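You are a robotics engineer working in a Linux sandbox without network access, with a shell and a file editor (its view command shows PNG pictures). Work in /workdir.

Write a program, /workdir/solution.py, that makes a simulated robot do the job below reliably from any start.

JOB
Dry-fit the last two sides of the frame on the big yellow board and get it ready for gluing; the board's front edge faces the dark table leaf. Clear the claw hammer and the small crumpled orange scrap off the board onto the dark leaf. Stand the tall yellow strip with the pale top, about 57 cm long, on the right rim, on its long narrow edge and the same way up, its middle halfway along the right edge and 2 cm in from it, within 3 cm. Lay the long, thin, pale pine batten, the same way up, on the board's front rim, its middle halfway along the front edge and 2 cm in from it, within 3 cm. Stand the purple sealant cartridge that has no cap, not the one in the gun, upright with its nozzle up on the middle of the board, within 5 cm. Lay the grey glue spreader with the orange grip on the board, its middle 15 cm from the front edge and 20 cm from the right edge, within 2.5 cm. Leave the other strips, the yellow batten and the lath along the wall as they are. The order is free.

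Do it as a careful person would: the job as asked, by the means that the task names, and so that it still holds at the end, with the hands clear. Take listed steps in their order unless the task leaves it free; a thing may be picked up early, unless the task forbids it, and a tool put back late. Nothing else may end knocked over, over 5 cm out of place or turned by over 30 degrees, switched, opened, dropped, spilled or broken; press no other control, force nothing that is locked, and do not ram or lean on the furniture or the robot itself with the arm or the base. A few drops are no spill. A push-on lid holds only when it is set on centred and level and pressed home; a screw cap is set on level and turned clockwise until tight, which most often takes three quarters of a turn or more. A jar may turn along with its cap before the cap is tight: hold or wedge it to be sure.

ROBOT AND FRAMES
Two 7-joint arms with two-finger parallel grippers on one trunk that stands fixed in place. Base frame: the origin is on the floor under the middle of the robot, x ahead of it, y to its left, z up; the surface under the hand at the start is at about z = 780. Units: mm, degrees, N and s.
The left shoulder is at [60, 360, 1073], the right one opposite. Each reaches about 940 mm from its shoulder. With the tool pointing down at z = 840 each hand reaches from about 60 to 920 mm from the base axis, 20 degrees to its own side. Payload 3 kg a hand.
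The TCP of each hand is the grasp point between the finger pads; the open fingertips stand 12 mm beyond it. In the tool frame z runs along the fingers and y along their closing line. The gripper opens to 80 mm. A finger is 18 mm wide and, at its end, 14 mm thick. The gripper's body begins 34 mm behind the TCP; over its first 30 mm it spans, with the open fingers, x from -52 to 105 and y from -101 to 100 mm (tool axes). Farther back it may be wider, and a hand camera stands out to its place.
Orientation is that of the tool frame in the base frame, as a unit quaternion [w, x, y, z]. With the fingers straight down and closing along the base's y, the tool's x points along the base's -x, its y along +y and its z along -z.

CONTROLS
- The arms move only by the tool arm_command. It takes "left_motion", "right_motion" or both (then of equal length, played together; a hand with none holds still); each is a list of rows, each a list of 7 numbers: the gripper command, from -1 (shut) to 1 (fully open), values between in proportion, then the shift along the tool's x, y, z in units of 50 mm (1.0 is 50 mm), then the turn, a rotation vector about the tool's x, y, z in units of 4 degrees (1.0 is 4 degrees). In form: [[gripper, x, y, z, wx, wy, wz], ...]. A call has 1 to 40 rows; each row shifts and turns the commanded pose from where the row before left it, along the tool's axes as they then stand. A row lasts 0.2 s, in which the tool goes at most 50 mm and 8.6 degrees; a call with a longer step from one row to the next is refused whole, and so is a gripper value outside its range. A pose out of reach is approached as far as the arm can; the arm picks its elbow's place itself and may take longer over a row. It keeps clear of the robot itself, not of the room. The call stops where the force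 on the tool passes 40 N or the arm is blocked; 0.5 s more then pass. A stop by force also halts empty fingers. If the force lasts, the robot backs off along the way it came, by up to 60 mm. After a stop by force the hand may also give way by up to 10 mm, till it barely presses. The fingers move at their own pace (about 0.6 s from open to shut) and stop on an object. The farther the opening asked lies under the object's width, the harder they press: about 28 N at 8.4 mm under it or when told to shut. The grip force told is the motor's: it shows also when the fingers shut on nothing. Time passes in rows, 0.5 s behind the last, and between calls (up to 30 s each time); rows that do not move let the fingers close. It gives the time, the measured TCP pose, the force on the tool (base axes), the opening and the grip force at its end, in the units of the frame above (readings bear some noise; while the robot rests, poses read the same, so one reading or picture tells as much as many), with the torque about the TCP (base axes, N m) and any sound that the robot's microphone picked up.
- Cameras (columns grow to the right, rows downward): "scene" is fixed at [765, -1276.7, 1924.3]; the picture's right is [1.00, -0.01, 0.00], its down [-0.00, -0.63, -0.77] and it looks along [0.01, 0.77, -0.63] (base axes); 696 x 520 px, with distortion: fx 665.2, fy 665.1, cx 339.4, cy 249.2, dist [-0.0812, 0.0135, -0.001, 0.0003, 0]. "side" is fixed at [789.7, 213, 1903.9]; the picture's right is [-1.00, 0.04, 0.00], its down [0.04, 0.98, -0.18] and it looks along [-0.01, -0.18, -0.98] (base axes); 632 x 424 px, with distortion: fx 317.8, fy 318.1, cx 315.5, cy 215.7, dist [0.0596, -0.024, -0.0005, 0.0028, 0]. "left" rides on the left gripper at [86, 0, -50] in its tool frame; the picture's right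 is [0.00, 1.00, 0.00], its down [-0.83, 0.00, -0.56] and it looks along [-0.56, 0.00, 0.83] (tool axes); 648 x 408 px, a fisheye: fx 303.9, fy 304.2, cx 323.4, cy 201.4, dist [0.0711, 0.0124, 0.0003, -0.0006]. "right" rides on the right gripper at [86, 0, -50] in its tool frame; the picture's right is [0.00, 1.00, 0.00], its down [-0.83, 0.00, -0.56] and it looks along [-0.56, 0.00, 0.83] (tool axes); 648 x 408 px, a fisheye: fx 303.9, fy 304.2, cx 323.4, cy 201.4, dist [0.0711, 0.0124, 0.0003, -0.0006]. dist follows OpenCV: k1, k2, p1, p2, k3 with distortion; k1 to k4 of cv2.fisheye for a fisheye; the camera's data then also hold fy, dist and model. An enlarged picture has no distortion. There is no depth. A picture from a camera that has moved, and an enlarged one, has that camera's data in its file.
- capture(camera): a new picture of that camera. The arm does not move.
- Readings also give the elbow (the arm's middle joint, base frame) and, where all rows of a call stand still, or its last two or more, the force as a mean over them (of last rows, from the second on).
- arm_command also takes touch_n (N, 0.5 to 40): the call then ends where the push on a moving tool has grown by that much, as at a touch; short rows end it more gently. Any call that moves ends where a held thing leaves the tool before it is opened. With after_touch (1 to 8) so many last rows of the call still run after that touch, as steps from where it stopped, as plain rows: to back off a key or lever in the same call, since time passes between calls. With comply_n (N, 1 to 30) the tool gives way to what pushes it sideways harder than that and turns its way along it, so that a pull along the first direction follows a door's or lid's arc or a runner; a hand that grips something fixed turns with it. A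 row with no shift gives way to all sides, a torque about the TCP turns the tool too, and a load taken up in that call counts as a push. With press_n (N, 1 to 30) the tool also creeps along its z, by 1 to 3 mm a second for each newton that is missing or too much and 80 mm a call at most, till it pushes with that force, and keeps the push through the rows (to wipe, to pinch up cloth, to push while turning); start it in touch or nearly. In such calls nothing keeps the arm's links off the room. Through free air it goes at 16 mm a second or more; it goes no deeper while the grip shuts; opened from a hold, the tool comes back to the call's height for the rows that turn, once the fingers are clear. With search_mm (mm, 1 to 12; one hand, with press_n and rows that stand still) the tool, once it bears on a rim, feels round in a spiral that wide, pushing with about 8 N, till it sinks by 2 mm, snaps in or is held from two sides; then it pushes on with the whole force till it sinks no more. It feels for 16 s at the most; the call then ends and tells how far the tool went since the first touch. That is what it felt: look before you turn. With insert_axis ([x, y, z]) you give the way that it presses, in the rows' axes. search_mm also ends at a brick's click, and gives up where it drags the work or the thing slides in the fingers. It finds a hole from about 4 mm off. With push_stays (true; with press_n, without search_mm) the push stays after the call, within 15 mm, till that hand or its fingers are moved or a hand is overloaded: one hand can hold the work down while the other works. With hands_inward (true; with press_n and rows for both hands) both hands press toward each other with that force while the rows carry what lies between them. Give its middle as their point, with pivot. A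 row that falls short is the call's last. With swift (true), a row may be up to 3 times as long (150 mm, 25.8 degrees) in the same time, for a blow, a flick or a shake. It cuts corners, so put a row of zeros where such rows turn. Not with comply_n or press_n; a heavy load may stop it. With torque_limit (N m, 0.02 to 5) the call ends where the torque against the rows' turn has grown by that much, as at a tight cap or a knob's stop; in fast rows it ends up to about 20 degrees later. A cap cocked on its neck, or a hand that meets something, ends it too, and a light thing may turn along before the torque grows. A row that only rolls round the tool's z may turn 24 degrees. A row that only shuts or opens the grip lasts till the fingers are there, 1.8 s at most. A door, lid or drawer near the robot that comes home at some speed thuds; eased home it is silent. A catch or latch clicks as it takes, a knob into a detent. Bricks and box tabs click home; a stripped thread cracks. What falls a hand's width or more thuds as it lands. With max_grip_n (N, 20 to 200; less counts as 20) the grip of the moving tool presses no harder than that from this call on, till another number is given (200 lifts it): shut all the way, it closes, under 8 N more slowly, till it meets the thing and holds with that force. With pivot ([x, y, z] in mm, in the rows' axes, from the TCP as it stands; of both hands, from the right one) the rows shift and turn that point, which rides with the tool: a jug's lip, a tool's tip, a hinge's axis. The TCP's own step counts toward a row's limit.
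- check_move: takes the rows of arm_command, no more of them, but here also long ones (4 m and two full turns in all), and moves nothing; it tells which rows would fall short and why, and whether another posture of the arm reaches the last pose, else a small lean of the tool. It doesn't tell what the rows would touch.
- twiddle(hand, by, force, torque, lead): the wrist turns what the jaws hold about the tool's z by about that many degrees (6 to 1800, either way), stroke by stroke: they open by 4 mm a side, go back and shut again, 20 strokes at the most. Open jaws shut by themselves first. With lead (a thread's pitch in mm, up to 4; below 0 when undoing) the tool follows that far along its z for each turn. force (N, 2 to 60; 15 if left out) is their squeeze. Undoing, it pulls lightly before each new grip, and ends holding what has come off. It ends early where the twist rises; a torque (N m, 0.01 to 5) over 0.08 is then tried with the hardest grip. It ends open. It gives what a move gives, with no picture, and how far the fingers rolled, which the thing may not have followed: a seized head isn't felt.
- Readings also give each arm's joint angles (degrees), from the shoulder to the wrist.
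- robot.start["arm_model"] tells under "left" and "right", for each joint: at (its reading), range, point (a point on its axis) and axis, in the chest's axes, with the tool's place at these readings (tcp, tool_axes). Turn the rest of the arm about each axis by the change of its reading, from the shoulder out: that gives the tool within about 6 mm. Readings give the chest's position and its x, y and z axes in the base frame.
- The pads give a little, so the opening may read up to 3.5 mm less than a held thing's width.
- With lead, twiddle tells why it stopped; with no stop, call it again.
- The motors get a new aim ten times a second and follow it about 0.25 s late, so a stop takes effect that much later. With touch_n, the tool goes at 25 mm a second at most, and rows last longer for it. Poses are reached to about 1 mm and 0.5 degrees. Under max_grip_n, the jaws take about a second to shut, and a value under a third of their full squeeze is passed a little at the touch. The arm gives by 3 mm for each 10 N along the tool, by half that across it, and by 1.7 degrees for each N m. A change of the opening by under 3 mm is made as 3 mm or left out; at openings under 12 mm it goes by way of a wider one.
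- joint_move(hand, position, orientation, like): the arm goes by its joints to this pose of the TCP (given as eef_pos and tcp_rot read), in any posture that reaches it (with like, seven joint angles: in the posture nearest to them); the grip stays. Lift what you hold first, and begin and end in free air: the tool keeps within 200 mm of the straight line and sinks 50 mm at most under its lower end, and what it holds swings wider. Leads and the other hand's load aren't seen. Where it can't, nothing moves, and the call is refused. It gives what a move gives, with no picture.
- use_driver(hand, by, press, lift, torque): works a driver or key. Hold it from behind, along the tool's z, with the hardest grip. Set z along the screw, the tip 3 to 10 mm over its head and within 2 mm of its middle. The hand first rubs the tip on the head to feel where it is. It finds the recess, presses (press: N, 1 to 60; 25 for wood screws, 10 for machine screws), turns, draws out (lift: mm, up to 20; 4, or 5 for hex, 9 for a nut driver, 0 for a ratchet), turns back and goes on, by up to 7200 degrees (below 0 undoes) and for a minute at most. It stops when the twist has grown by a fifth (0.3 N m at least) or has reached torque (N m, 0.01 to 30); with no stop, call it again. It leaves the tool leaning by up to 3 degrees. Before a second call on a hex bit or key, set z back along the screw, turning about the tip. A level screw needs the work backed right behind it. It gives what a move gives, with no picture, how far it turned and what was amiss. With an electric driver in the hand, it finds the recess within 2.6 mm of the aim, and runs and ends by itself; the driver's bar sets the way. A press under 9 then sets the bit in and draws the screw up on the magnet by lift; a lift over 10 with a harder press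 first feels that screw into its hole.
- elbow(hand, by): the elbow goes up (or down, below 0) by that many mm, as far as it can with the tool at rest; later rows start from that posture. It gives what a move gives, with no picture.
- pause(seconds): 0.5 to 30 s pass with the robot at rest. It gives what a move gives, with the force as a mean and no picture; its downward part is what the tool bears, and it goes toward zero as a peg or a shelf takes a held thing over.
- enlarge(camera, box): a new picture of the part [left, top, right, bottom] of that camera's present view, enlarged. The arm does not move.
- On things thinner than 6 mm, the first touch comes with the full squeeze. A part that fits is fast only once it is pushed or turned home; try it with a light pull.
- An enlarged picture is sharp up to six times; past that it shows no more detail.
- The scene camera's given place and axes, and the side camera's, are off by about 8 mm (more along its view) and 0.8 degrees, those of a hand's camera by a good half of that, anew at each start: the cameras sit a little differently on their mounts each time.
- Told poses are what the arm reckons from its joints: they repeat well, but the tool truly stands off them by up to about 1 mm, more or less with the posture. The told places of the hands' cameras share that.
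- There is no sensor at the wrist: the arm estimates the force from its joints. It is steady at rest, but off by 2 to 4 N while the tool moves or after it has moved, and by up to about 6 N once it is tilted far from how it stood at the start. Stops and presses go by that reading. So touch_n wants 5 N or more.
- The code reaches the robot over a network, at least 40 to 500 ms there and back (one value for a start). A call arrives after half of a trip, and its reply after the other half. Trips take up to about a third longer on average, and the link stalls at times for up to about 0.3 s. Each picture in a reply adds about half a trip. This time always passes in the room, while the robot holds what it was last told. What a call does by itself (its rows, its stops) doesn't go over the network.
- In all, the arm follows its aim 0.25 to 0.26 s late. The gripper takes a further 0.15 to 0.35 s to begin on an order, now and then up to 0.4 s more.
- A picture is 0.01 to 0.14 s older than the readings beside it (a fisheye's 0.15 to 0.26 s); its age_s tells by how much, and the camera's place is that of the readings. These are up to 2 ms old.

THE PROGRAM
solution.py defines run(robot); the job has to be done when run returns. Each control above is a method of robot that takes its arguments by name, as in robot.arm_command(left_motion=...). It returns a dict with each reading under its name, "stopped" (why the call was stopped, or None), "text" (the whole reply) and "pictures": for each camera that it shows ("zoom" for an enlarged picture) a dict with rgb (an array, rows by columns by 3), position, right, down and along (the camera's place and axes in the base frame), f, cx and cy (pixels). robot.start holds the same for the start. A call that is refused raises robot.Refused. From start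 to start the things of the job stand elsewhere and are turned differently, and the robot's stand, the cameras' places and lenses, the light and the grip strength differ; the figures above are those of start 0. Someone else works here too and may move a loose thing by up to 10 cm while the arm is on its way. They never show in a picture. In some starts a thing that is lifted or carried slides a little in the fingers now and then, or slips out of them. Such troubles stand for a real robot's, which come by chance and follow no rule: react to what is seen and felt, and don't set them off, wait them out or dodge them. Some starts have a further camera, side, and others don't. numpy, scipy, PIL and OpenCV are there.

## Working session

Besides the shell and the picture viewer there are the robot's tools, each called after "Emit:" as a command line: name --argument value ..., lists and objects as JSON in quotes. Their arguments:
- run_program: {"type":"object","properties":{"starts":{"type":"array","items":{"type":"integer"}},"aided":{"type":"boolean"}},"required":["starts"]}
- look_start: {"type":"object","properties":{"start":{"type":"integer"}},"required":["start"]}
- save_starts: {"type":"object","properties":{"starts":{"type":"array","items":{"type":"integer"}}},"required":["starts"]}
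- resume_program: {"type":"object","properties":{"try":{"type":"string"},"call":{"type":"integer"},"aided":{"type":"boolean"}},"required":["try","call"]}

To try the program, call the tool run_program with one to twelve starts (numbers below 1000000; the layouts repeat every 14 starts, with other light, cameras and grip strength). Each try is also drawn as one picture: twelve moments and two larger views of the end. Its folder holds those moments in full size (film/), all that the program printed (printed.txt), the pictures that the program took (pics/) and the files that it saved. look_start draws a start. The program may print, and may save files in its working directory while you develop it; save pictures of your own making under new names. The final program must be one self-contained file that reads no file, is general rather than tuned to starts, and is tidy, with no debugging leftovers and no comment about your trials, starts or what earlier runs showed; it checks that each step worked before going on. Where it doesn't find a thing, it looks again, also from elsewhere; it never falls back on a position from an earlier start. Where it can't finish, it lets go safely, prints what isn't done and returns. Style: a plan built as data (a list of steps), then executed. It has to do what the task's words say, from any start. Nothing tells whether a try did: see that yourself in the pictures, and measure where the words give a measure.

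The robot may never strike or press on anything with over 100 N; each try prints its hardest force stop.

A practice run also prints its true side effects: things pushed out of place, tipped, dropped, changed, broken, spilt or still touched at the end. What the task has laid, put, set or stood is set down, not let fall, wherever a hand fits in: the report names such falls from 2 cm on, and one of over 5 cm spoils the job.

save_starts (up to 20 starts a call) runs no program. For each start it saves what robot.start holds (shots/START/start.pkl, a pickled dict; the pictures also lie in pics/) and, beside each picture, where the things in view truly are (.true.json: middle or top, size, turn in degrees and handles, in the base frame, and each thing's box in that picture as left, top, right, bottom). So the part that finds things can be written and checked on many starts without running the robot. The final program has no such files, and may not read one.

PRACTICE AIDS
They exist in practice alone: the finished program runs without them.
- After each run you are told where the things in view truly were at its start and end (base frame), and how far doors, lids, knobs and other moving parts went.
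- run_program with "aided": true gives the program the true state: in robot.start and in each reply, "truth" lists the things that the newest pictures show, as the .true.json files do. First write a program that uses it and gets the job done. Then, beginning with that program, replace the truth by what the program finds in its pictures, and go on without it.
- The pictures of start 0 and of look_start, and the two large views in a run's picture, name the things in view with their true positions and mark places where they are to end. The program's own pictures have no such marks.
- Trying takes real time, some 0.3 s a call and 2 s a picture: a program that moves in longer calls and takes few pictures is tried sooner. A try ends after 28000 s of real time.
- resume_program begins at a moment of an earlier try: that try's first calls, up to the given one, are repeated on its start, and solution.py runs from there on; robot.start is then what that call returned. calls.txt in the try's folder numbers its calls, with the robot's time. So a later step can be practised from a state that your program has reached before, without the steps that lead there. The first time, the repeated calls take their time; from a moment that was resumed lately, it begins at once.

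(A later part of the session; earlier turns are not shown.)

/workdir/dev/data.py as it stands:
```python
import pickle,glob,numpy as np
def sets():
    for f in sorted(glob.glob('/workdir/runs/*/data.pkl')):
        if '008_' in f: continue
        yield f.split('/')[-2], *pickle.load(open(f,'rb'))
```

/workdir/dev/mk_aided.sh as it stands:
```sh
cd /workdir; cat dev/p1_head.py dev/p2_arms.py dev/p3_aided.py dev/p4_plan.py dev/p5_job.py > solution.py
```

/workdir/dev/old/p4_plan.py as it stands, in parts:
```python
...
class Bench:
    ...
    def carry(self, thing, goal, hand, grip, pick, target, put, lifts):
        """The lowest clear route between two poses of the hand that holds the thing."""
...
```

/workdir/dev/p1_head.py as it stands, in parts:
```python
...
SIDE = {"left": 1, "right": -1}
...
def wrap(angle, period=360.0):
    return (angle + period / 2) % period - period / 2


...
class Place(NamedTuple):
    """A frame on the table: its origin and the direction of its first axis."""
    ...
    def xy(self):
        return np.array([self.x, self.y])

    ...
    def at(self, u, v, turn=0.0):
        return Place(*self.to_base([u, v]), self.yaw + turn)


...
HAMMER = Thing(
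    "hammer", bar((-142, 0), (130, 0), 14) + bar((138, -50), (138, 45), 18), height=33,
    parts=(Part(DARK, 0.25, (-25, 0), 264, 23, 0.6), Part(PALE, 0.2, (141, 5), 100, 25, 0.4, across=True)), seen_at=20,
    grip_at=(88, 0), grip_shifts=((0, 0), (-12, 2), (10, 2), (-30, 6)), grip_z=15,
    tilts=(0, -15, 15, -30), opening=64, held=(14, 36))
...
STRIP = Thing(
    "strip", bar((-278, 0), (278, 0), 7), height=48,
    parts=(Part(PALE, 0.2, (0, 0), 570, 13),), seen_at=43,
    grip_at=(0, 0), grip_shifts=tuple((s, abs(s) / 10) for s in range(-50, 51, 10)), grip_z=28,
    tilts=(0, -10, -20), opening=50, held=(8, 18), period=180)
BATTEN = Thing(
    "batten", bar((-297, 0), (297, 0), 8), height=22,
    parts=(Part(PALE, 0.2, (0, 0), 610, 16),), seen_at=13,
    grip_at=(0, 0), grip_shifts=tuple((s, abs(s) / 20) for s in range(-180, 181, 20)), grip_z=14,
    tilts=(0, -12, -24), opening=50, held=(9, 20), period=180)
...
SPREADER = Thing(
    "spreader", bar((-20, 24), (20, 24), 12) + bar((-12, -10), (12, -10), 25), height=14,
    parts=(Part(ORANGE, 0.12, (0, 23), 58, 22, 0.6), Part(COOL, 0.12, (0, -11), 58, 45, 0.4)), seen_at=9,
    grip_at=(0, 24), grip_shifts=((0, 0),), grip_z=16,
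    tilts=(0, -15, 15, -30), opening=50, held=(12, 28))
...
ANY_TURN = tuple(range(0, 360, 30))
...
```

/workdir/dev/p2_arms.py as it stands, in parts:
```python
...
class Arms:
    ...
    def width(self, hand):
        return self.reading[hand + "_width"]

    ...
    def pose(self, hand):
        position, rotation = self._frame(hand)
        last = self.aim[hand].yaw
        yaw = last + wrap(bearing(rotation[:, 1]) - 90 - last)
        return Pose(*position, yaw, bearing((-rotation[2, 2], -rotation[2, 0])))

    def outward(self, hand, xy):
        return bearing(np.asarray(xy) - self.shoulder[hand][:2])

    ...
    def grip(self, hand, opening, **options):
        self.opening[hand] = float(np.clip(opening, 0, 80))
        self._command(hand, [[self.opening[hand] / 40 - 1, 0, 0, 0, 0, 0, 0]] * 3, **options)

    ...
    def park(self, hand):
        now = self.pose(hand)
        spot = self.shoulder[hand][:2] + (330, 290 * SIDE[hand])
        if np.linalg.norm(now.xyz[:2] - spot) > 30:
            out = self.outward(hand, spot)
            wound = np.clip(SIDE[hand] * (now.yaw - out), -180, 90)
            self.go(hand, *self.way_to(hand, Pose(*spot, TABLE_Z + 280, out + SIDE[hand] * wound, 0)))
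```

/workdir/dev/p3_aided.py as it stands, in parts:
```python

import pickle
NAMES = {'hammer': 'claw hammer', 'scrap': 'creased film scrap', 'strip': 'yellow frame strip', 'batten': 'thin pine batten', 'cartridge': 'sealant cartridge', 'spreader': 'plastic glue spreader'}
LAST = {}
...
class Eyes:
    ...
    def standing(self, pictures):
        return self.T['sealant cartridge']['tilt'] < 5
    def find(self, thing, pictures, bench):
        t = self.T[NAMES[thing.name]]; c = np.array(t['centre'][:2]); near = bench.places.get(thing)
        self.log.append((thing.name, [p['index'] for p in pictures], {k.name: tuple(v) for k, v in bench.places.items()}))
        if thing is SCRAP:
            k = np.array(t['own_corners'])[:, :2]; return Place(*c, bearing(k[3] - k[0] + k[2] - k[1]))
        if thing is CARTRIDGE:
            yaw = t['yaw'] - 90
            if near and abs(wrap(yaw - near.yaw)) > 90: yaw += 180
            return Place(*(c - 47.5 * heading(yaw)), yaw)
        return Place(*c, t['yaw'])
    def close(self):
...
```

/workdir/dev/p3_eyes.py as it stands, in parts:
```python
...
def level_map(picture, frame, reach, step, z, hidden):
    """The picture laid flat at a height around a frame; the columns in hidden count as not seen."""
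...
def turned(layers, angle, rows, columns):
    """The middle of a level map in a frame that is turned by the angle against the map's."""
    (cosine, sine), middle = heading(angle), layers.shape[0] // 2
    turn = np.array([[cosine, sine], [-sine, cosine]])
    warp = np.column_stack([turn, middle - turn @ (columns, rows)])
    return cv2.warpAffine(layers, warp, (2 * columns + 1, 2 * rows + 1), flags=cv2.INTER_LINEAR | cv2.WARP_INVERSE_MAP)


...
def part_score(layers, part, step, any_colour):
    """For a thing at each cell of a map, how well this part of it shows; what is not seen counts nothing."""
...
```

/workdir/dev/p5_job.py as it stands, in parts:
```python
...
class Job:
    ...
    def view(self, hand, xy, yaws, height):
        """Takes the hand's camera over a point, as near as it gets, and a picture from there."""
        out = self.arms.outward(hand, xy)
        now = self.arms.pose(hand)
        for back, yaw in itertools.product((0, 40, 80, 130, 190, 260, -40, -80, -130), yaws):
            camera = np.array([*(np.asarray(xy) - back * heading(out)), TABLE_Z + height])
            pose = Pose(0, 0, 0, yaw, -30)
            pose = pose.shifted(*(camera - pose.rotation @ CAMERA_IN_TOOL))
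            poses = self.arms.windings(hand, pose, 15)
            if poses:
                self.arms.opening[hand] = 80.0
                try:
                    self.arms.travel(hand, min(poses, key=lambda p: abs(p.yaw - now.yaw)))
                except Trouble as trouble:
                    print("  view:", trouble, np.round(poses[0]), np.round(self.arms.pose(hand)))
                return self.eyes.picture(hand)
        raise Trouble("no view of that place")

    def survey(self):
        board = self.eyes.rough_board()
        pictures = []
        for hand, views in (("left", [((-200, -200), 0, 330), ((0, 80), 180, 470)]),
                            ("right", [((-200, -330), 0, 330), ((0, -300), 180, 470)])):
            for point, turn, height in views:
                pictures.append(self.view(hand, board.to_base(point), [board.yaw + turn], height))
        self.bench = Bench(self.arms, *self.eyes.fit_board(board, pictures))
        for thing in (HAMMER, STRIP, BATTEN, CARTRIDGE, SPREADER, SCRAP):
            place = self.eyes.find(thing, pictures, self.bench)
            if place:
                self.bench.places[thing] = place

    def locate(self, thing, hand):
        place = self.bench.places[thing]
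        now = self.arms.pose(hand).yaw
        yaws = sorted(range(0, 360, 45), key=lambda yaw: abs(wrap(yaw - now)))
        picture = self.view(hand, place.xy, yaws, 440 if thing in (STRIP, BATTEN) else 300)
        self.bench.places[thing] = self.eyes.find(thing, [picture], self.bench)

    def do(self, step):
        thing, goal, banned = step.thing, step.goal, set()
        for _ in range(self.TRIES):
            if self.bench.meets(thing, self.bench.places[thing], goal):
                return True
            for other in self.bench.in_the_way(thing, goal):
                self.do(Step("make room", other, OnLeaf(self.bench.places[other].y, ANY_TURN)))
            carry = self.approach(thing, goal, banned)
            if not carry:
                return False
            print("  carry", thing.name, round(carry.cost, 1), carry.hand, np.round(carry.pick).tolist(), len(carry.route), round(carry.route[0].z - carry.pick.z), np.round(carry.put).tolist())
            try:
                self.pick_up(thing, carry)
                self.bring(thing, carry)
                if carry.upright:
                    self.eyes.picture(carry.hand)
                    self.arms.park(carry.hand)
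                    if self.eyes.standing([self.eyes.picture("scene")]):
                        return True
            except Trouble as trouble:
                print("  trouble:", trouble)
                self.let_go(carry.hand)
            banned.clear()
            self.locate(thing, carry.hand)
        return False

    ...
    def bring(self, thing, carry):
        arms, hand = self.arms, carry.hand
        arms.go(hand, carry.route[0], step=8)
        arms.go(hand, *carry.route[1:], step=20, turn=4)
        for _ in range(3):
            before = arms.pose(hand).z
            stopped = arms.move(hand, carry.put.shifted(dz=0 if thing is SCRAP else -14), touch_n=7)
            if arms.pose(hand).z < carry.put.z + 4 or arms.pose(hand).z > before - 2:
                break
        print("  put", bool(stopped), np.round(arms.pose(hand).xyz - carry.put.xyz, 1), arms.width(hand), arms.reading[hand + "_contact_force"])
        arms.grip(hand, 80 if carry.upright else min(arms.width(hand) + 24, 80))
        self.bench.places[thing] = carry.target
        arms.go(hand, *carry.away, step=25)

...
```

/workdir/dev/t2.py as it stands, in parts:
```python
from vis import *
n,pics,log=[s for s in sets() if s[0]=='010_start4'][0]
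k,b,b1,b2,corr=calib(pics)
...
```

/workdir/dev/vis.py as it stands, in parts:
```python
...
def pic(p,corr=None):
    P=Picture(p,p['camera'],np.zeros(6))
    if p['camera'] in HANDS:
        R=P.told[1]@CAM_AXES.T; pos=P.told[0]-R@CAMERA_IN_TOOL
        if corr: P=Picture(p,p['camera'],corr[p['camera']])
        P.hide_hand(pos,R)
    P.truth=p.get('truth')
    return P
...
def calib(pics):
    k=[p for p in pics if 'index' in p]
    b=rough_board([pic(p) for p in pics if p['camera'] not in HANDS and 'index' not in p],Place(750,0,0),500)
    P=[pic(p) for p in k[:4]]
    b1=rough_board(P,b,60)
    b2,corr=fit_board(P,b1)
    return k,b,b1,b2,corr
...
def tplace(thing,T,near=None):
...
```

View /tmp/a.png

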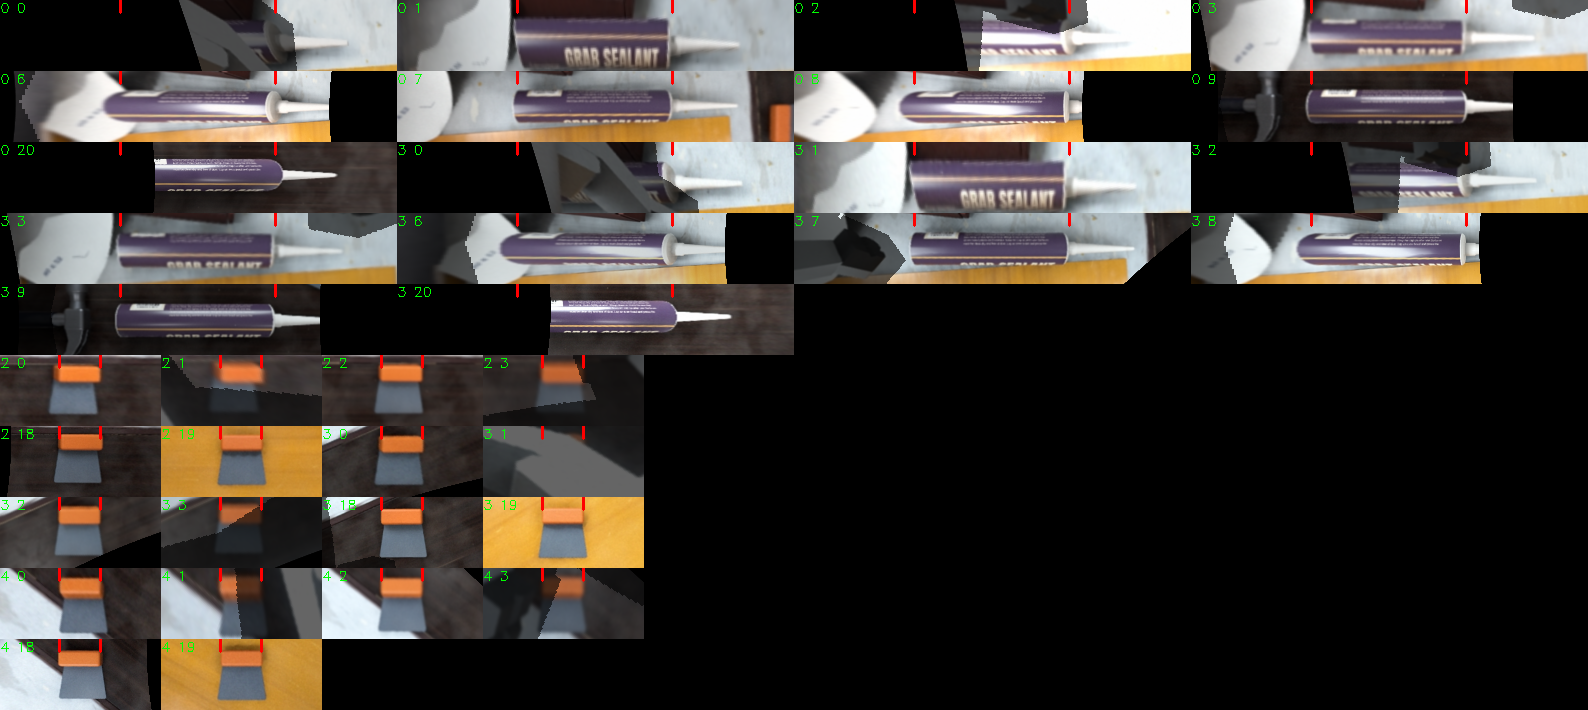

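```bash
cd /workdir/dev; cat > t5.py <<'EOF'
from vis import *
for n,pics,log in sets():
    if n not in ('010_start3','010_start4'): continue
    k,b,b1,board,corr=calib(pics)
    for i in (0,2,19):
        P=pic(k[i],corr); T=tplace(SPREADER,P.truth)
        for step in (6,1):
            m=level_map(P,T,120,step,791,[]); v=turned(m,0,int(90/step),int(90/step))
            sc=[part_score(v,p,step,False) for p in SPREADER.parts]; c=int(90/step)
            print(n,i,step,[round(float(s[c,c]),2) for s in sc],round(float(sum(sc).max()),2),np.subtract(np.unravel_index(sum(sc).argmax(),sc[0].shape),c)*step)
        print('   ',(np.exp(v[c,c-50:c+51:6,:3])-10).astype(int).tolist())
EOF
python3 t5.py
```

```text
010_start3 0 6 [0.22, 0.14] 0.36 [0 0]
010_start3 0 1 [0.15, 0.15] 0.36 [-4  2]
    [[41, 32, 28], [34, 27, 22], [36, 28, 24], [66, 71, 78], [91, 103, 115], [89, 100, 113], [93, 105, 119], [87, 100, 115], [83, 98, 110], [73, 84, 94], [62, 62, 68], [214, 116, 51], [217, 114, 48], [218, 116, 50], [194, 107, 47], [26, 20, 17], [41, 32, 29]]
010_start3 2 6 [0.21, 0.12] 0.32 [0 0]
010_start3 2 1 [0.09, 0.09] 0.3 [-4  3]
    [[-9, -9, -9], [51, 45, 44], [49, 42, 40], [73, 75, 81], [101, 113, 125], [102, 115, 128], [101, 114, 128], [99, 113, 127], [94, 109, 122], [84, 96, 106], [89, 77, 75], [221, 124, 61], [222, 124, 60], [224, 126, 61], [187, 100, 44], [30, 20, 17], [39, 31, 28]]
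010_start3 19 6 [0.06, 0.19] 0.24 [0 0]
010_start3 19 1 [0.06, 0.2] 0.27 [ 0 -1]
    [[239, 183, 81], [236, 176, 74], [209, 154, 63], [117, 133, 147], [117, 134, 149], [121, 137, 153], [120, 137, 154], [120, 138, 154], [114, 130, 148], [96, 106, 121], [74, 70, 76], [247, 150, 83], [251, 159, 94], [250, 160, 95], [234, 153, 75], [216, 154, 56], [240, 177, 73]]
010_start4 0 6 [0.19, -0.16] 0.03 [0 0]
010_start4 0 1 [0.07, -0.16] 0.0 [-90  73]
    [[214, 226, 235], [202, 213, 226], [100, 112, 128], [100, 113, 129], [97, 110, 126], [98, 113, 130], [96, 110, 128], [93, 105, 123], [79, 91, 107], [73, 75, 85], [160, 86, 42], [229, 137, 83], [226, 123, 52], [225, 122, 51], [187, 108, 56], [36, 21, 16], [36, 28, 25]]
010_start4 2 6 [0.21, -0.14] 0.07 [0 0]
010_start4 2 1 [0.16, -0.06] 0.1 [ 0 -1]
    [[230, 243, 250], [212, 228, 239], [127, 143, 158], [112, 127, 145], [112, 127, 144], [110, 126, 143], [107, 122, 140], [105, 120, 138], [95, 107, 125], [81, 90, 104], [165, 96, 60], [240, 149, 90], [237, 138, 71], [236, 138, 71], [184, 108, 62], [49, 40, 38], [49, 44, 42]]
010_start4 19 6 [0.15, 0.17] 0.32 [0 0]
010_start4 19 1 [0.13, 0.2] 0.34 [1 0]
    [[201, 146, 57], [198, 142, 54], [189, 140, 63], [97, 111, 126], [99, 110, 125], [95, 109, 124], [99, 112, 128], [93, 106, 122], [90, 103, 119], [81, 92, 107], [92, 80, 84], [222, 124, 67], [220, 121, 60], [219, 119, 58], [128, 68, 18], [130, 87, 25], [186, 131, 47]]
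```

```bash
cd /workdir/dev; python3 - <<'EOF'
s=open('p5_job.py').read()
s=s.replace('''        out = self.arms.outward(hand, xy)
        now = self.arms.pose(hand)
''','''        xy = np.array([xy[0], SIDE[hand] * max(SIDE[hand] * xy[1], -230)])
        out, now = self.arms.outward(hand, xy), self.arms.pose(hand)
''')
s=s.replace('[((-200, -200), 0, 330), ((0, 80), 180, 470)]','[((-320, -200), 0, 360), ((0, 80), 180, 470)]').replace('[((-200, -330), 0, 330), ((0, -300), 180, 470)]','[((-320, -380), 0, 360), ((0, -300), 180, 470)]')
s=s.replace('''        yaws = sorted(range(0, 360, 45), key=lambda yaw: abs(wrap(yaw - now)))
        picture = self.view(hand, place.xy, yaws, 440 if thing in (STRIP, BATTEN) else 300)
''','''        yaws = [place.yaw + turn for turn in ((90, 270) if thing.extent > 100 else ANY_TURN)]
        yaws.sort(key=lambda yaw: abs(wrap(yaw - now)))
        picture = self.view(hand, place.xy, yaws, 260 + thing.extent / 2.5)
''')
s=s.replace('''        arms.grip(hand, 80 if carry.upright else min(arms.width(hand) + 24, 80))
''','''        held = arms.width(hand)
        arms.grip(hand, held + 7)
        arms.grip(hand, 80 if carry.upright else held + 24)
''')
s=s.replace('''                    self.eyes.picture(carry.hand)
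                    self.arms.park(carry.hand)
                    if self.eyes.standing([self.eyes.picture("scene")]):
''','''                    if self.eyes.standing([self.eyes.picture(carry.hand)]):
''')
open('p5_job.py','w').write(s)
s=open('p3_aided.py').read()
s=s.replace("import pickle\n","import pickle, builtins\nLOG = open('log.txt', 'w')\ndef print(*a): builtins.print(*a, file=LOG, flush=True)\n")
s=s.replace("        return Place(*c, t['yaw'])","        return Place(*c, t['yaw']).at(0, 5 if thing is HAMMER else 0)")
open('p3_aided.py','w').write(s)
EOF
sh mk_aided.sh
```

```text
(no output)
```

Emit:
run_program --starts '[5,7,11,15,22]' --aided true

```text
start 5: the program ran to its end; ended at 360 s after 149 calls; force stops 0; side effects: none; picture: runs/011_start5/film.png
truly, at the start (base frame, mm): claw hammer middle [733.0, 117.0, 798.0], turned -129.0 degrees; dark table leaf top [379.0, 250.0, 780.0], turned -90.0 degrees; creased film scrap middle [895.0, 210.0, 789.0], its own corners [[875.0, 223.0, 784.0], [889.0, 187.0, 784.0], [915.0, 197.0, 784.0], [902.0, 233.0, 784.0]], 82% lying open; yellow frame strip middle [849.0, 258.0, 810.0], turned 176.0 degrees; right rim strip on the yellow board top [822.0, -168.0, 784.0], turned -90.0 degrees; thin pine batten middle [859.0, -3.0, 797.0], turned -157.0 degrees; front rim on the yellow board top [583.0, 210.0, 784.0], turned -90.0 degrees; sealant cartridge middle [805.0, -223.0, 803.0], turned -94.0 degrees; yellow board top [823.0, 210.0, 784.0], turned -90.0 degrees; plastic glue spreader middle [457.0, -128.0, 787.0], turned 80.0 degrees; red nozzle cap middle [566.0, -374.0, 808.0], turned -180.0 degrees; washer middle [825.0, -335.0, 827.0], turned -90.0 degrees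; washer middle [849.0, -305.0, 827.0], turned -90.0 degrees; nut middle [835.0, -380.0, 830.0], turned -70.0 degrees; wing nut middle [868.0, -396.0, 836.0], turned -30.0 degrees; desk stand drawer middle [850.0, -352.0, 798.0], slid to 0.0 (shut 0.0, open 100.0)
truly, at the end (base frame, mm): claw hammer middle [375.0, 421.0, 794.0], turned -90.0 degrees; dark table leaf top [379.0, 250.0, 780.0], turned -90.0 degrees; creased film scrap middle [380.0, 690.0, 786.0], its own corners [[378.0, 675.0, 780.0], [385.0, 677.0, 780.0], [382.0, 705.0, 780.0], [377.0, 703.0, 780.0]], 16% lying open; yellow frame strip middle [823.0, -167.0, 804.0], turned 180.0 degrees; right rim strip on the yellow board top [822.0, -168.0, 784.0], turned -90.0 degrees; thin pine batten middle [585.0, 210.0, 791.0], turned -90.0 degrees; front rim on the yellow board top [583.0, 210.0, 784.0], turned -90.0 degrees; sealant cartridge middle [825.0, 209.0, 941.0], turned 49.0 degrees; yellow board top [823.0, 210.0, 784.0], turned -90.0 degrees; plastic glue spreader middle [714.0, 10.0, 791.0], turned 90.0 degrees; gun trigger middle [501.0, -700.0, 800.0], turned to -0.0 degrees (shut 0.0, open 26.0); caulking gun middle [517.0, -618.0, 802.0], turned 90.0 degrees; loaded sealant cartridge middle [567.0, -526.0, 808.0], turned -180.0 degrees; gun push rod middle [567.0, -750.0, 809.0], slid to 0.0 (shut -40.0, open 150.0); gun release tab middle [582.0, -758.0, 811.0], turned to -0.0 degrees (shut 0.0, open 18.0); short chipboard strip middle [653.0, 623.0, 808.0], turned 180.0 degrees
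truly, parts that move: desk stand drawer slides from 0 (shut) to 100 (open) mm: 0 at the start, 0 to 0 on the way, 0 at the end; gun trigger turns from 0 (shut) to 26 (open) degrees: -0 at the start, -0 to -0 on the way, -0 at the end; gun push rod slides from -40 (shut) to 150 (open) mm: 0 at the start, 0 to 0 on the way, 0 at the end; gun release tab turns from 0 (shut) to 18 (open) degrees: -0 at the start, -0 to -0 on the way, -0 at the end; left clip handle turns from 0 (shut) to 142 (open) degrees: 0 at the start, 0 to 0 on the way, 0 at the end; right clip handle turns from 0 (shut) to 142 (open) degrees: 0 at the start, 0 to 0 on the way, 0 at the end

start 7: the program ran to its end; ended at 343 s after 152 calls; force stops 0; side effects: none; picture: runs/011_start7/film.png
truly, at the start (base frame, mm): claw hammer middle [783.0, 167.0, 798.0], turned -129.0 degrees; dark table leaf top [429.0, 300.0, 780.0], turned -90.0 degrees; creased film scrap middle [945.0, 260.0, 789.0], its own corners [[925.0, 273.0, 784.0], [938.0, 237.0, 784.0], [965.0, 247.0, 784.0], [952.0, 283.0, 784.0]], 82% lying open; yellow frame strip middle [899.0, 308.0, 810.0], turned 176.0 degrees; right rim strip on the yellow board top [872.0, -118.0, 784.0], turned -90.0 degrees; thin pine batten middle [909.0, 47.0, 797.0], turned -157.0 degrees; front rim on the yellow board top [633.0, 261.0, 784.0], turned -90.0 degrees; sealant cartridge middle [855.0, -173.0, 803.0], turned -94.0 degrees; yellow board top [872.0, 261.0, 784.0], turned -90.0 degrees; plastic glue spreader middle [493.0, -313.0, 787.0], turned 67.0 degrees; red nozzle cap middle [616.0, -324.0, 808.0], turned -180.0 degrees; washer middle [875.0, -285.0, 827.0], turned -90.0 degrees; washer middle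 [899.0, -255.0, 827.0], turned -90.0 degrees; nut middle [885.0, -330.0, 830.0], turned -70.0 degrees; desk stand drawer middle [900.0, -302.0, 798.0], slid to 0.0 (shut 0.0, open 100.0); wing nut middle [918.0, -346.0, 836.0], turned -30.0 degrees
truly, at the end (base frame, mm): claw hammer middle [463.0, 420.0, 794.0], turned -90.0 degrees; dark table leaf top [429.0, 300.0, 780.0], turned -90.0 degrees; creased film scrap middle [429.0, 686.0, 786.0], its own corners [[426.0, 671.0, 781.0], [436.0, 675.0, 780.0], [428.0, 701.0, 781.0], [426.0, 698.0, 780.0]], 18% lying open; yellow frame strip middle [872.0, -115.0, 804.0], turned 180.0 degrees; right rim strip on the yellow board top [873.0, -118.0, 784.0], turned -90.0 degrees; thin pine batten middle [633.0, 261.0, 791.0], turned -90.0 degrees; front rim on the yellow board top [633.0, 261.0, 784.0], turned -90.0 degrees; sealant cartridge middle [874.0, 258.0, 941.0], turned 53.0 degrees; yellow board top [873.0, 261.0, 784.0], turned -90.0 degrees; plastic glue spreader middle [761.0, 61.0, 791.0], turned 60.0 degrees; gun trigger middle [551.0, -650.0, 800.0], turned to -0.0 degrees (shut 0.0, open 26.0); caulking gun middle [567.0, -568.0, 802.0], turned 90.0 degrees; gun push rod middle [617.0, -700.0, 809.0], slid to 0.0 (shut -40.0, open 150.0); gun release tab middle [632.0, -707.0, 811.0], turned to -0.0 degrees (shut 0.0, open 18.0); loaded sealant cartridge middle [617.0, -475.0, 808.0], turned -180.0 degrees; short chipboard strip middle [703.0, 673.0, 808.0], turned 180.0 degrees
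truly, parts that move: desk stand drawer slides from 0 (shut) to 100 (open) mm: 0 at the start, 0 to 0 on the way, 0 at the end; gun trigger turns from 0 (shut) to 26 (open) degrees: -0 at the start, -0 to -0 on the way, -0 at the end; gun push rod slides from -40 (shut) to 150 (open) mm: 0 at the start, 0 to 0 on the way, 0 at the end; gun release tab turns from 0 (shut) to 18 (open) degrees: -0 at the start, -0 to -0 on the way, -0 at the end; left clip handle turns from 0 (shut) to 142 (open) degrees: 0 at the start, 0 to 0 on the way, 0 at the end; right clip handle turns from 0 (shut) to 142 (open) degrees: 0 at the start, 0 to 0 on the way, 0 at the end

start 11: the program ran to its end; ended at 303 s after 131 calls; force stops 0; side effects: none; picture: runs/011_start11/film.png
truly, at the start (base frame, mm): claw hammer middle [683.0, 167.0, 798.0], turned -129.0 degrees; dark table leaf top [328.0, 300.0, 780.0], turned -90.0 degrees; creased film scrap middle [845.0, 260.0, 789.0], its own corners [[825.0, 273.0, 784.0], [838.0, 237.0, 784.0], [865.0, 247.0, 784.0], [852.0, 283.0, 784.0]], 82% lying open; yellow frame strip middle [799.0, 308.0, 810.0], turned 176.0 degrees; right rim strip on the yellow board top [772.0, -118.0, 784.0], turned -90.0 degrees; thin pine batten middle [809.0, 47.0, 797.0], turned -157.0 degrees; front rim on the yellow board top [533.0, 261.0, 784.0], turned -90.0 degrees; sealant cartridge middle [755.0, -173.0, 803.0], turned -94.0 degrees; yellow board top [772.0, 261.0, 784.0], turned -90.0 degrees; plastic glue spreader middle [417.0, -75.0, 787.0], turned -44.0 degrees; washer middle [799.0, -255.0, 827.0], turned -90.0 degrees; washer middle [775.0, -285.0, 827.0], turned -90.0 degrees; nut middle [785.0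, -330.0, 830.0], turned -70.0 degrees; left clip handle middle [881.0, -314.0, 872.0], turned to 0.0 degrees (shut 0.0, open 142.0); desk stand drawer middle [800.0, -302.0, 798.0], slid to 0.0 (shut 0.0, open 100.0); wing nut middle [818.0, -346.0, 836.0], turned -30.0 degrees
truly, at the end (base frame, mm): claw hammer middle [323.0, 421.0, 794.0], turned -90.0 degrees; dark table leaf top [328.0, 300.0, 780.0], turned -90.0 degrees; creased film scrap middle [328.0, 690.0, 786.0], its own corners [[314.0, 686.0, 780.0], [318.0, 680.0, 780.0], [342.0, 694.0, 780.0], [338.0, 700.0, 780.0]], 22% lying open; yellow frame strip middle [772.0, -115.0, 804.0], turned 180.0 degrees; right rim strip on the yellow board top [772.0, -118.0, 784.0], turned -90.0 degrees; thin pine batten middle [533.0, 261.0, 791.0], turned -90.0 degrees; front rim on the yellow board top [533.0, 261.0, 784.0], turned -90.0 degrees; sealant cartridge middle [772.0, 259.0, 941.0], turned 52.0 degrees; yellow board top [772.0, 261.0, 784.0], turned -90.0 degrees; plastic glue spreader middle [661.0, 61.0, 791.0], turned -30.0 degrees; gun trigger middle [451.0, -650.0, 800.0], turned to -0.0 degrees (shut 0.0, open 26.0); caulking gun middle [467.0, -568.0, 802.0], turned 90.0 degrees; gun push rod middle [517.0, -700.0, 809.0], slid to 0.0 (shut -40.0, open 150.0); gun release tab middle [532.0, -707.0, 811.0], turned to -0.0 degrees (shut 0.0, open 18.0); loaded sealant cartridge middle [517.0, -475.0, 808.0], turned -180.0 degrees; short chipboard strip middle [603.0, 673.0, 808.0], turned 180.0 degrees
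truly, parts that move: left clip handle turns from 0 (shut) to 142 (open) degrees: 0 at the start, 0 to 0 on the way, 0 at the end; desk stand drawer slides from 0 (shut) to 100 (open) mm: 0 at the start, 0 to 0 on the way, 0 at the end; gun trigger turns from 0 (shut) to 26 (open) degrees: -0 at the start, -0 to -0 on the way, -0 at the end; gun release tab turns from 0 (shut) to 18 (open) degrees: -0 at the start, -0 to -0 on the way, -0 at the end; fourth started nail slides from 0 (shut) to 21 (open) mm: 0 at the start, 0 to 0 on the way, 0 at the end; third started nail slides from 0 (shut) to 21 (open) mm: 0 at the start, 0 to 0 on the way, 0 at the end; right clip handle turns from 0 (shut) to 142 (open) degrees: 0 at the start, 0 to 0 on the way, 0 at the end; gun push rod slides from -40 (shut) to 150 (open) mm: 0 at the start, 0 to 0 on the way, 0 at the end

start 15: the program ran to its end; ended at 385 s after 167 calls; force stops 0; side effects: none; picture: runs/011_start15/film.png
truly, at the start (base frame, mm): claw hammer middle [783.0, 67.0, 798.0], turned -129.0 degrees; dark table leaf top [429.0, 200.0, 780.0], turned -90.0 degrees; creased film scrap middle [945.0, 160.0, 789.0], its own corners [[925.0, 173.0, 784.0], [938.0, 137.0, 784.0], [965.0, 147.0, 784.0], [952.0, 183.0, 784.0]], 82% lying open; yellow frame strip middle [899.0, 208.0, 810.0], turned 176.0 degrees; right rim strip on the yellow board top [872.0, -218.0, 784.0], turned -90.0 degrees; thin pine batten middle [909.0, -53.0, 797.0], turned -157.0 degrees; front rim on the yellow board top [633.0, 160.0, 784.0], turned -90.0 degrees; sealant cartridge middle [855.0, -273.0, 803.0], turned -94.0 degrees; yellow board top [873.0, 160.0, 784.0], turned -90.0 degrees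; plastic glue spreader middle [554.0, -191.0, 787.0], turned -165.0 degrees; red nozzle cap middle [616.0, -424.0, 808.0], turned -180.0 degrees; washer middle [875.0, -385.0, 827.0], turned -90.0 degrees; yellow board middle [873.0, 160.0, 782.0], turned -90.0 degrees; short chipboard strip middle [703.0, 573.0, 808.0], turned 180.0 degrees
truly, at the end (base frame, mm): claw hammer middle [426.0, 421.0, 794.0], turned -90.0 degrees; dark table leaf top [429.0, 200.0, 780.0], turned -90.0 degrees; creased film scrap middle [426.0, 695.0, 786.0], its own corners [[432.0, 681.0, 781.0], [432.0, 684.0, 780.0], [428.0, 711.0, 780.0], [415.0, 702.0, 781.0]], 24% lying open; yellow frame strip middle [874.0, -217.0, 804.0], turned 180.0 degrees; right rim strip on the yellow board top [873.0, -218.0, 784.0], turned -90.0 degrees; thin pine batten middle [633.0, 159.0, 791.0], turned -90.0 degrees; front rim on the yellow board top [633.0, 160.0, 784.0], turned -90.0 degrees; sealant cartridge middle [873.0, 158.0, 942.0], turned 46.0 degrees; yellow board top [873.0, 160.0, 784.0], turned -90.0 degrees; plastic glue spreader middle [762.0, -42.0, 791.0], turned -150.0 degrees; gun trigger middle [551.0, -750.0, 800.0], turned to -0.0 degrees (shut 0.0, open 26.0); caulking gun middle [567.0, -668.0, 802.0], turned 90.0 degrees; loaded sealant cartridge middle [617.0, -576.0, 808.0], turned -180.0 degrees; gun push rod middle [617.0, -800.0, 809.0], slid to 0.0 (shut -40.0, open 150.0); gun release tab middle [632.0, -808.0, 811.0], turned to -0.0 degrees (shut 0.0, open 18.0); red nozzle cap middle [616.0, -424.0, 808.0], turned -180.0 degrees
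truly, parts that move: gun trigger turns from 0 (shut) to 26 (open) degrees: -0 at the start, -0 to -0 on the way, -0 at the end; gun push rod slides from -40 (shut) to 150 (open) mm: 0 at the start, 0 to 0 on the way, 0 at the end; gun release tab turns from 0 (shut) to 18 (open) degrees: -0 at the start, -0 to -0 on the way, -0 at the end; desk stand drawer slides from 0 (shut) to 100 (open) mm: 0 at the start, 0 to 0 on the way, 0 at the end; left clip handle turns from 0 (shut) to 142 (open) degrees: 0 at the start, 0 to 0 on the way, 0 at the end; right clip handle turns from 0 (shut) to 142 (open) degrees: 0 at the start, 0 to 0 on the way, 0 at the end

start 22: the program ran to its end; ended at 356 s after 149 calls; force stops 0; side effects: none; picture: runs/011_start22/film.png
truly, at the start (base frame, mm): claw hammer middle [733.0, 117.0, 798.0], turned -129.0 degrees; dark table leaf top [379.0, 250.0, 780.0], turned -90.0 degrees; creased film scrap middle [895.0, 210.0, 789.0], its own corners [[875.0, 223.0, 784.0], [888.0, 187.0, 784.0], [915.0, 197.0, 784.0], [902.0, 233.0, 784.0]], 82% lying open; yellow frame strip middle [849.0, 258.0, 810.0], turned 176.0 degrees; right rim strip on the yellow board top [822.0, -168.0, 784.0], turned -90.0 degrees; thin pine batten middle [859.0, -3.0, 797.0], turned -157.0 degrees; front rim on the yellow board top [583.0, 211.0, 784.0], turned -90.0 degrees; sealant cartridge middle [805.0, -223.0, 803.0], turned -94.0 degrees; yellow board top [822.0, 211.0, 784.0], turned -90.0 degrees; plastic glue spreader middle [476.0, -153.0, 787.0], turned 95.0 degrees; red nozzle cap middle [566.0, -374.0, 808.0], turned -180.0 degrees; yellow board middle [822.0, 211.0, 782.0], turned -90.0 degrees; short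 chipboard strip middle [653.0, 623.0, 808.0], turned 180.0 degrees
truly, at the end (base frame, mm): claw hammer middle [374.0, 422.0, 794.0], turned -90.0 degrees; dark table leaf top [379.0, 250.0, 780.0], turned -90.0 degrees; creased film scrap middle [378.0, 691.0, 786.0], its own corners [[375.0, 676.0, 780.0], [382.0, 677.0, 781.0], [382.0, 705.0, 780.0], [375.0, 704.0, 780.0]], 24% lying open; yellow frame strip middle [824.0, -167.0, 804.0], turned 180.0 degrees; right rim strip on the yellow board top [823.0, -168.0, 784.0], turned -90.0 degrees; thin pine batten middle [583.0, 212.0, 791.0], turned -90.0 degrees; front rim on the yellow board top [583.0, 211.0, 784.0], turned -90.0 degrees; sealant cartridge middle [823.0, 210.0, 942.0], turned 49.0 degrees; yellow board top [823.0, 210.0, 784.0], turned -90.0 degrees; plastic glue spreader middle [714.0, 9.0, 791.0], turned 90.0 degrees; gun trigger middle [501.0, -700.0, 800.0], turned to -0.0 degrees (shut 0.0, open 26.0); caulking gun middle [517.0, -618.0, 802.0], turned 90.0 degrees; loaded sealant cartridge middle [567.0, -525.0, 808.0], turned -180.0 degrees; gun push rod middle [567.0, -750.0, 809.0], slid to 0.0 (shut -40.0, open 150.0); gun release tab middle [582.0, -757.0, 811.0], turned to -0.0 degrees (shut 0.0, open 18.0); short chipboard strip middle [653.0, 623.0, 808.0], turned 180.0 degrees
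truly, parts that move: gun trigger turns from 0 (shut) to 26 (open) degrees: -0 at the start, -0 to -0 on the way, -0 at the end; gun push rod slides from -40 (shut) to 150 (open) mm: 0 at the start, 0 to 0 on the way, 0 at the end; gun release tab turns from 0 (shut) to 18 (open) degrees: -0 at the start, -0 to -0 on the way, -0 at the end; desk stand drawer slides from 0 (shut) to 100 (open) mm: 0 at the start, 0 to 0 on the way, 0 at the end; left clip handle turns from 0 (shut) to 142 (open) degrees: 0 at the start, 0 to 0 on the way, 0 at the end; right clip handle turns from 0 (shut) to 142 (open) degrees: 0 at the start, 0 to 0 on the way, 0 at the end
```

```bash
cd /workdir/runs; for d in 011_*; do echo == $d $(grep -c carry $d/log.txt); grep -i 'trouble\|view:\|NOT\|CHECK\|left the\|stopped' $d/log.txt | cut -c1-300; done
```

```text
== 011_start11 8
== 011_start15 10
== 011_start22 9
== 011_start5 9
== 011_start7 9
```

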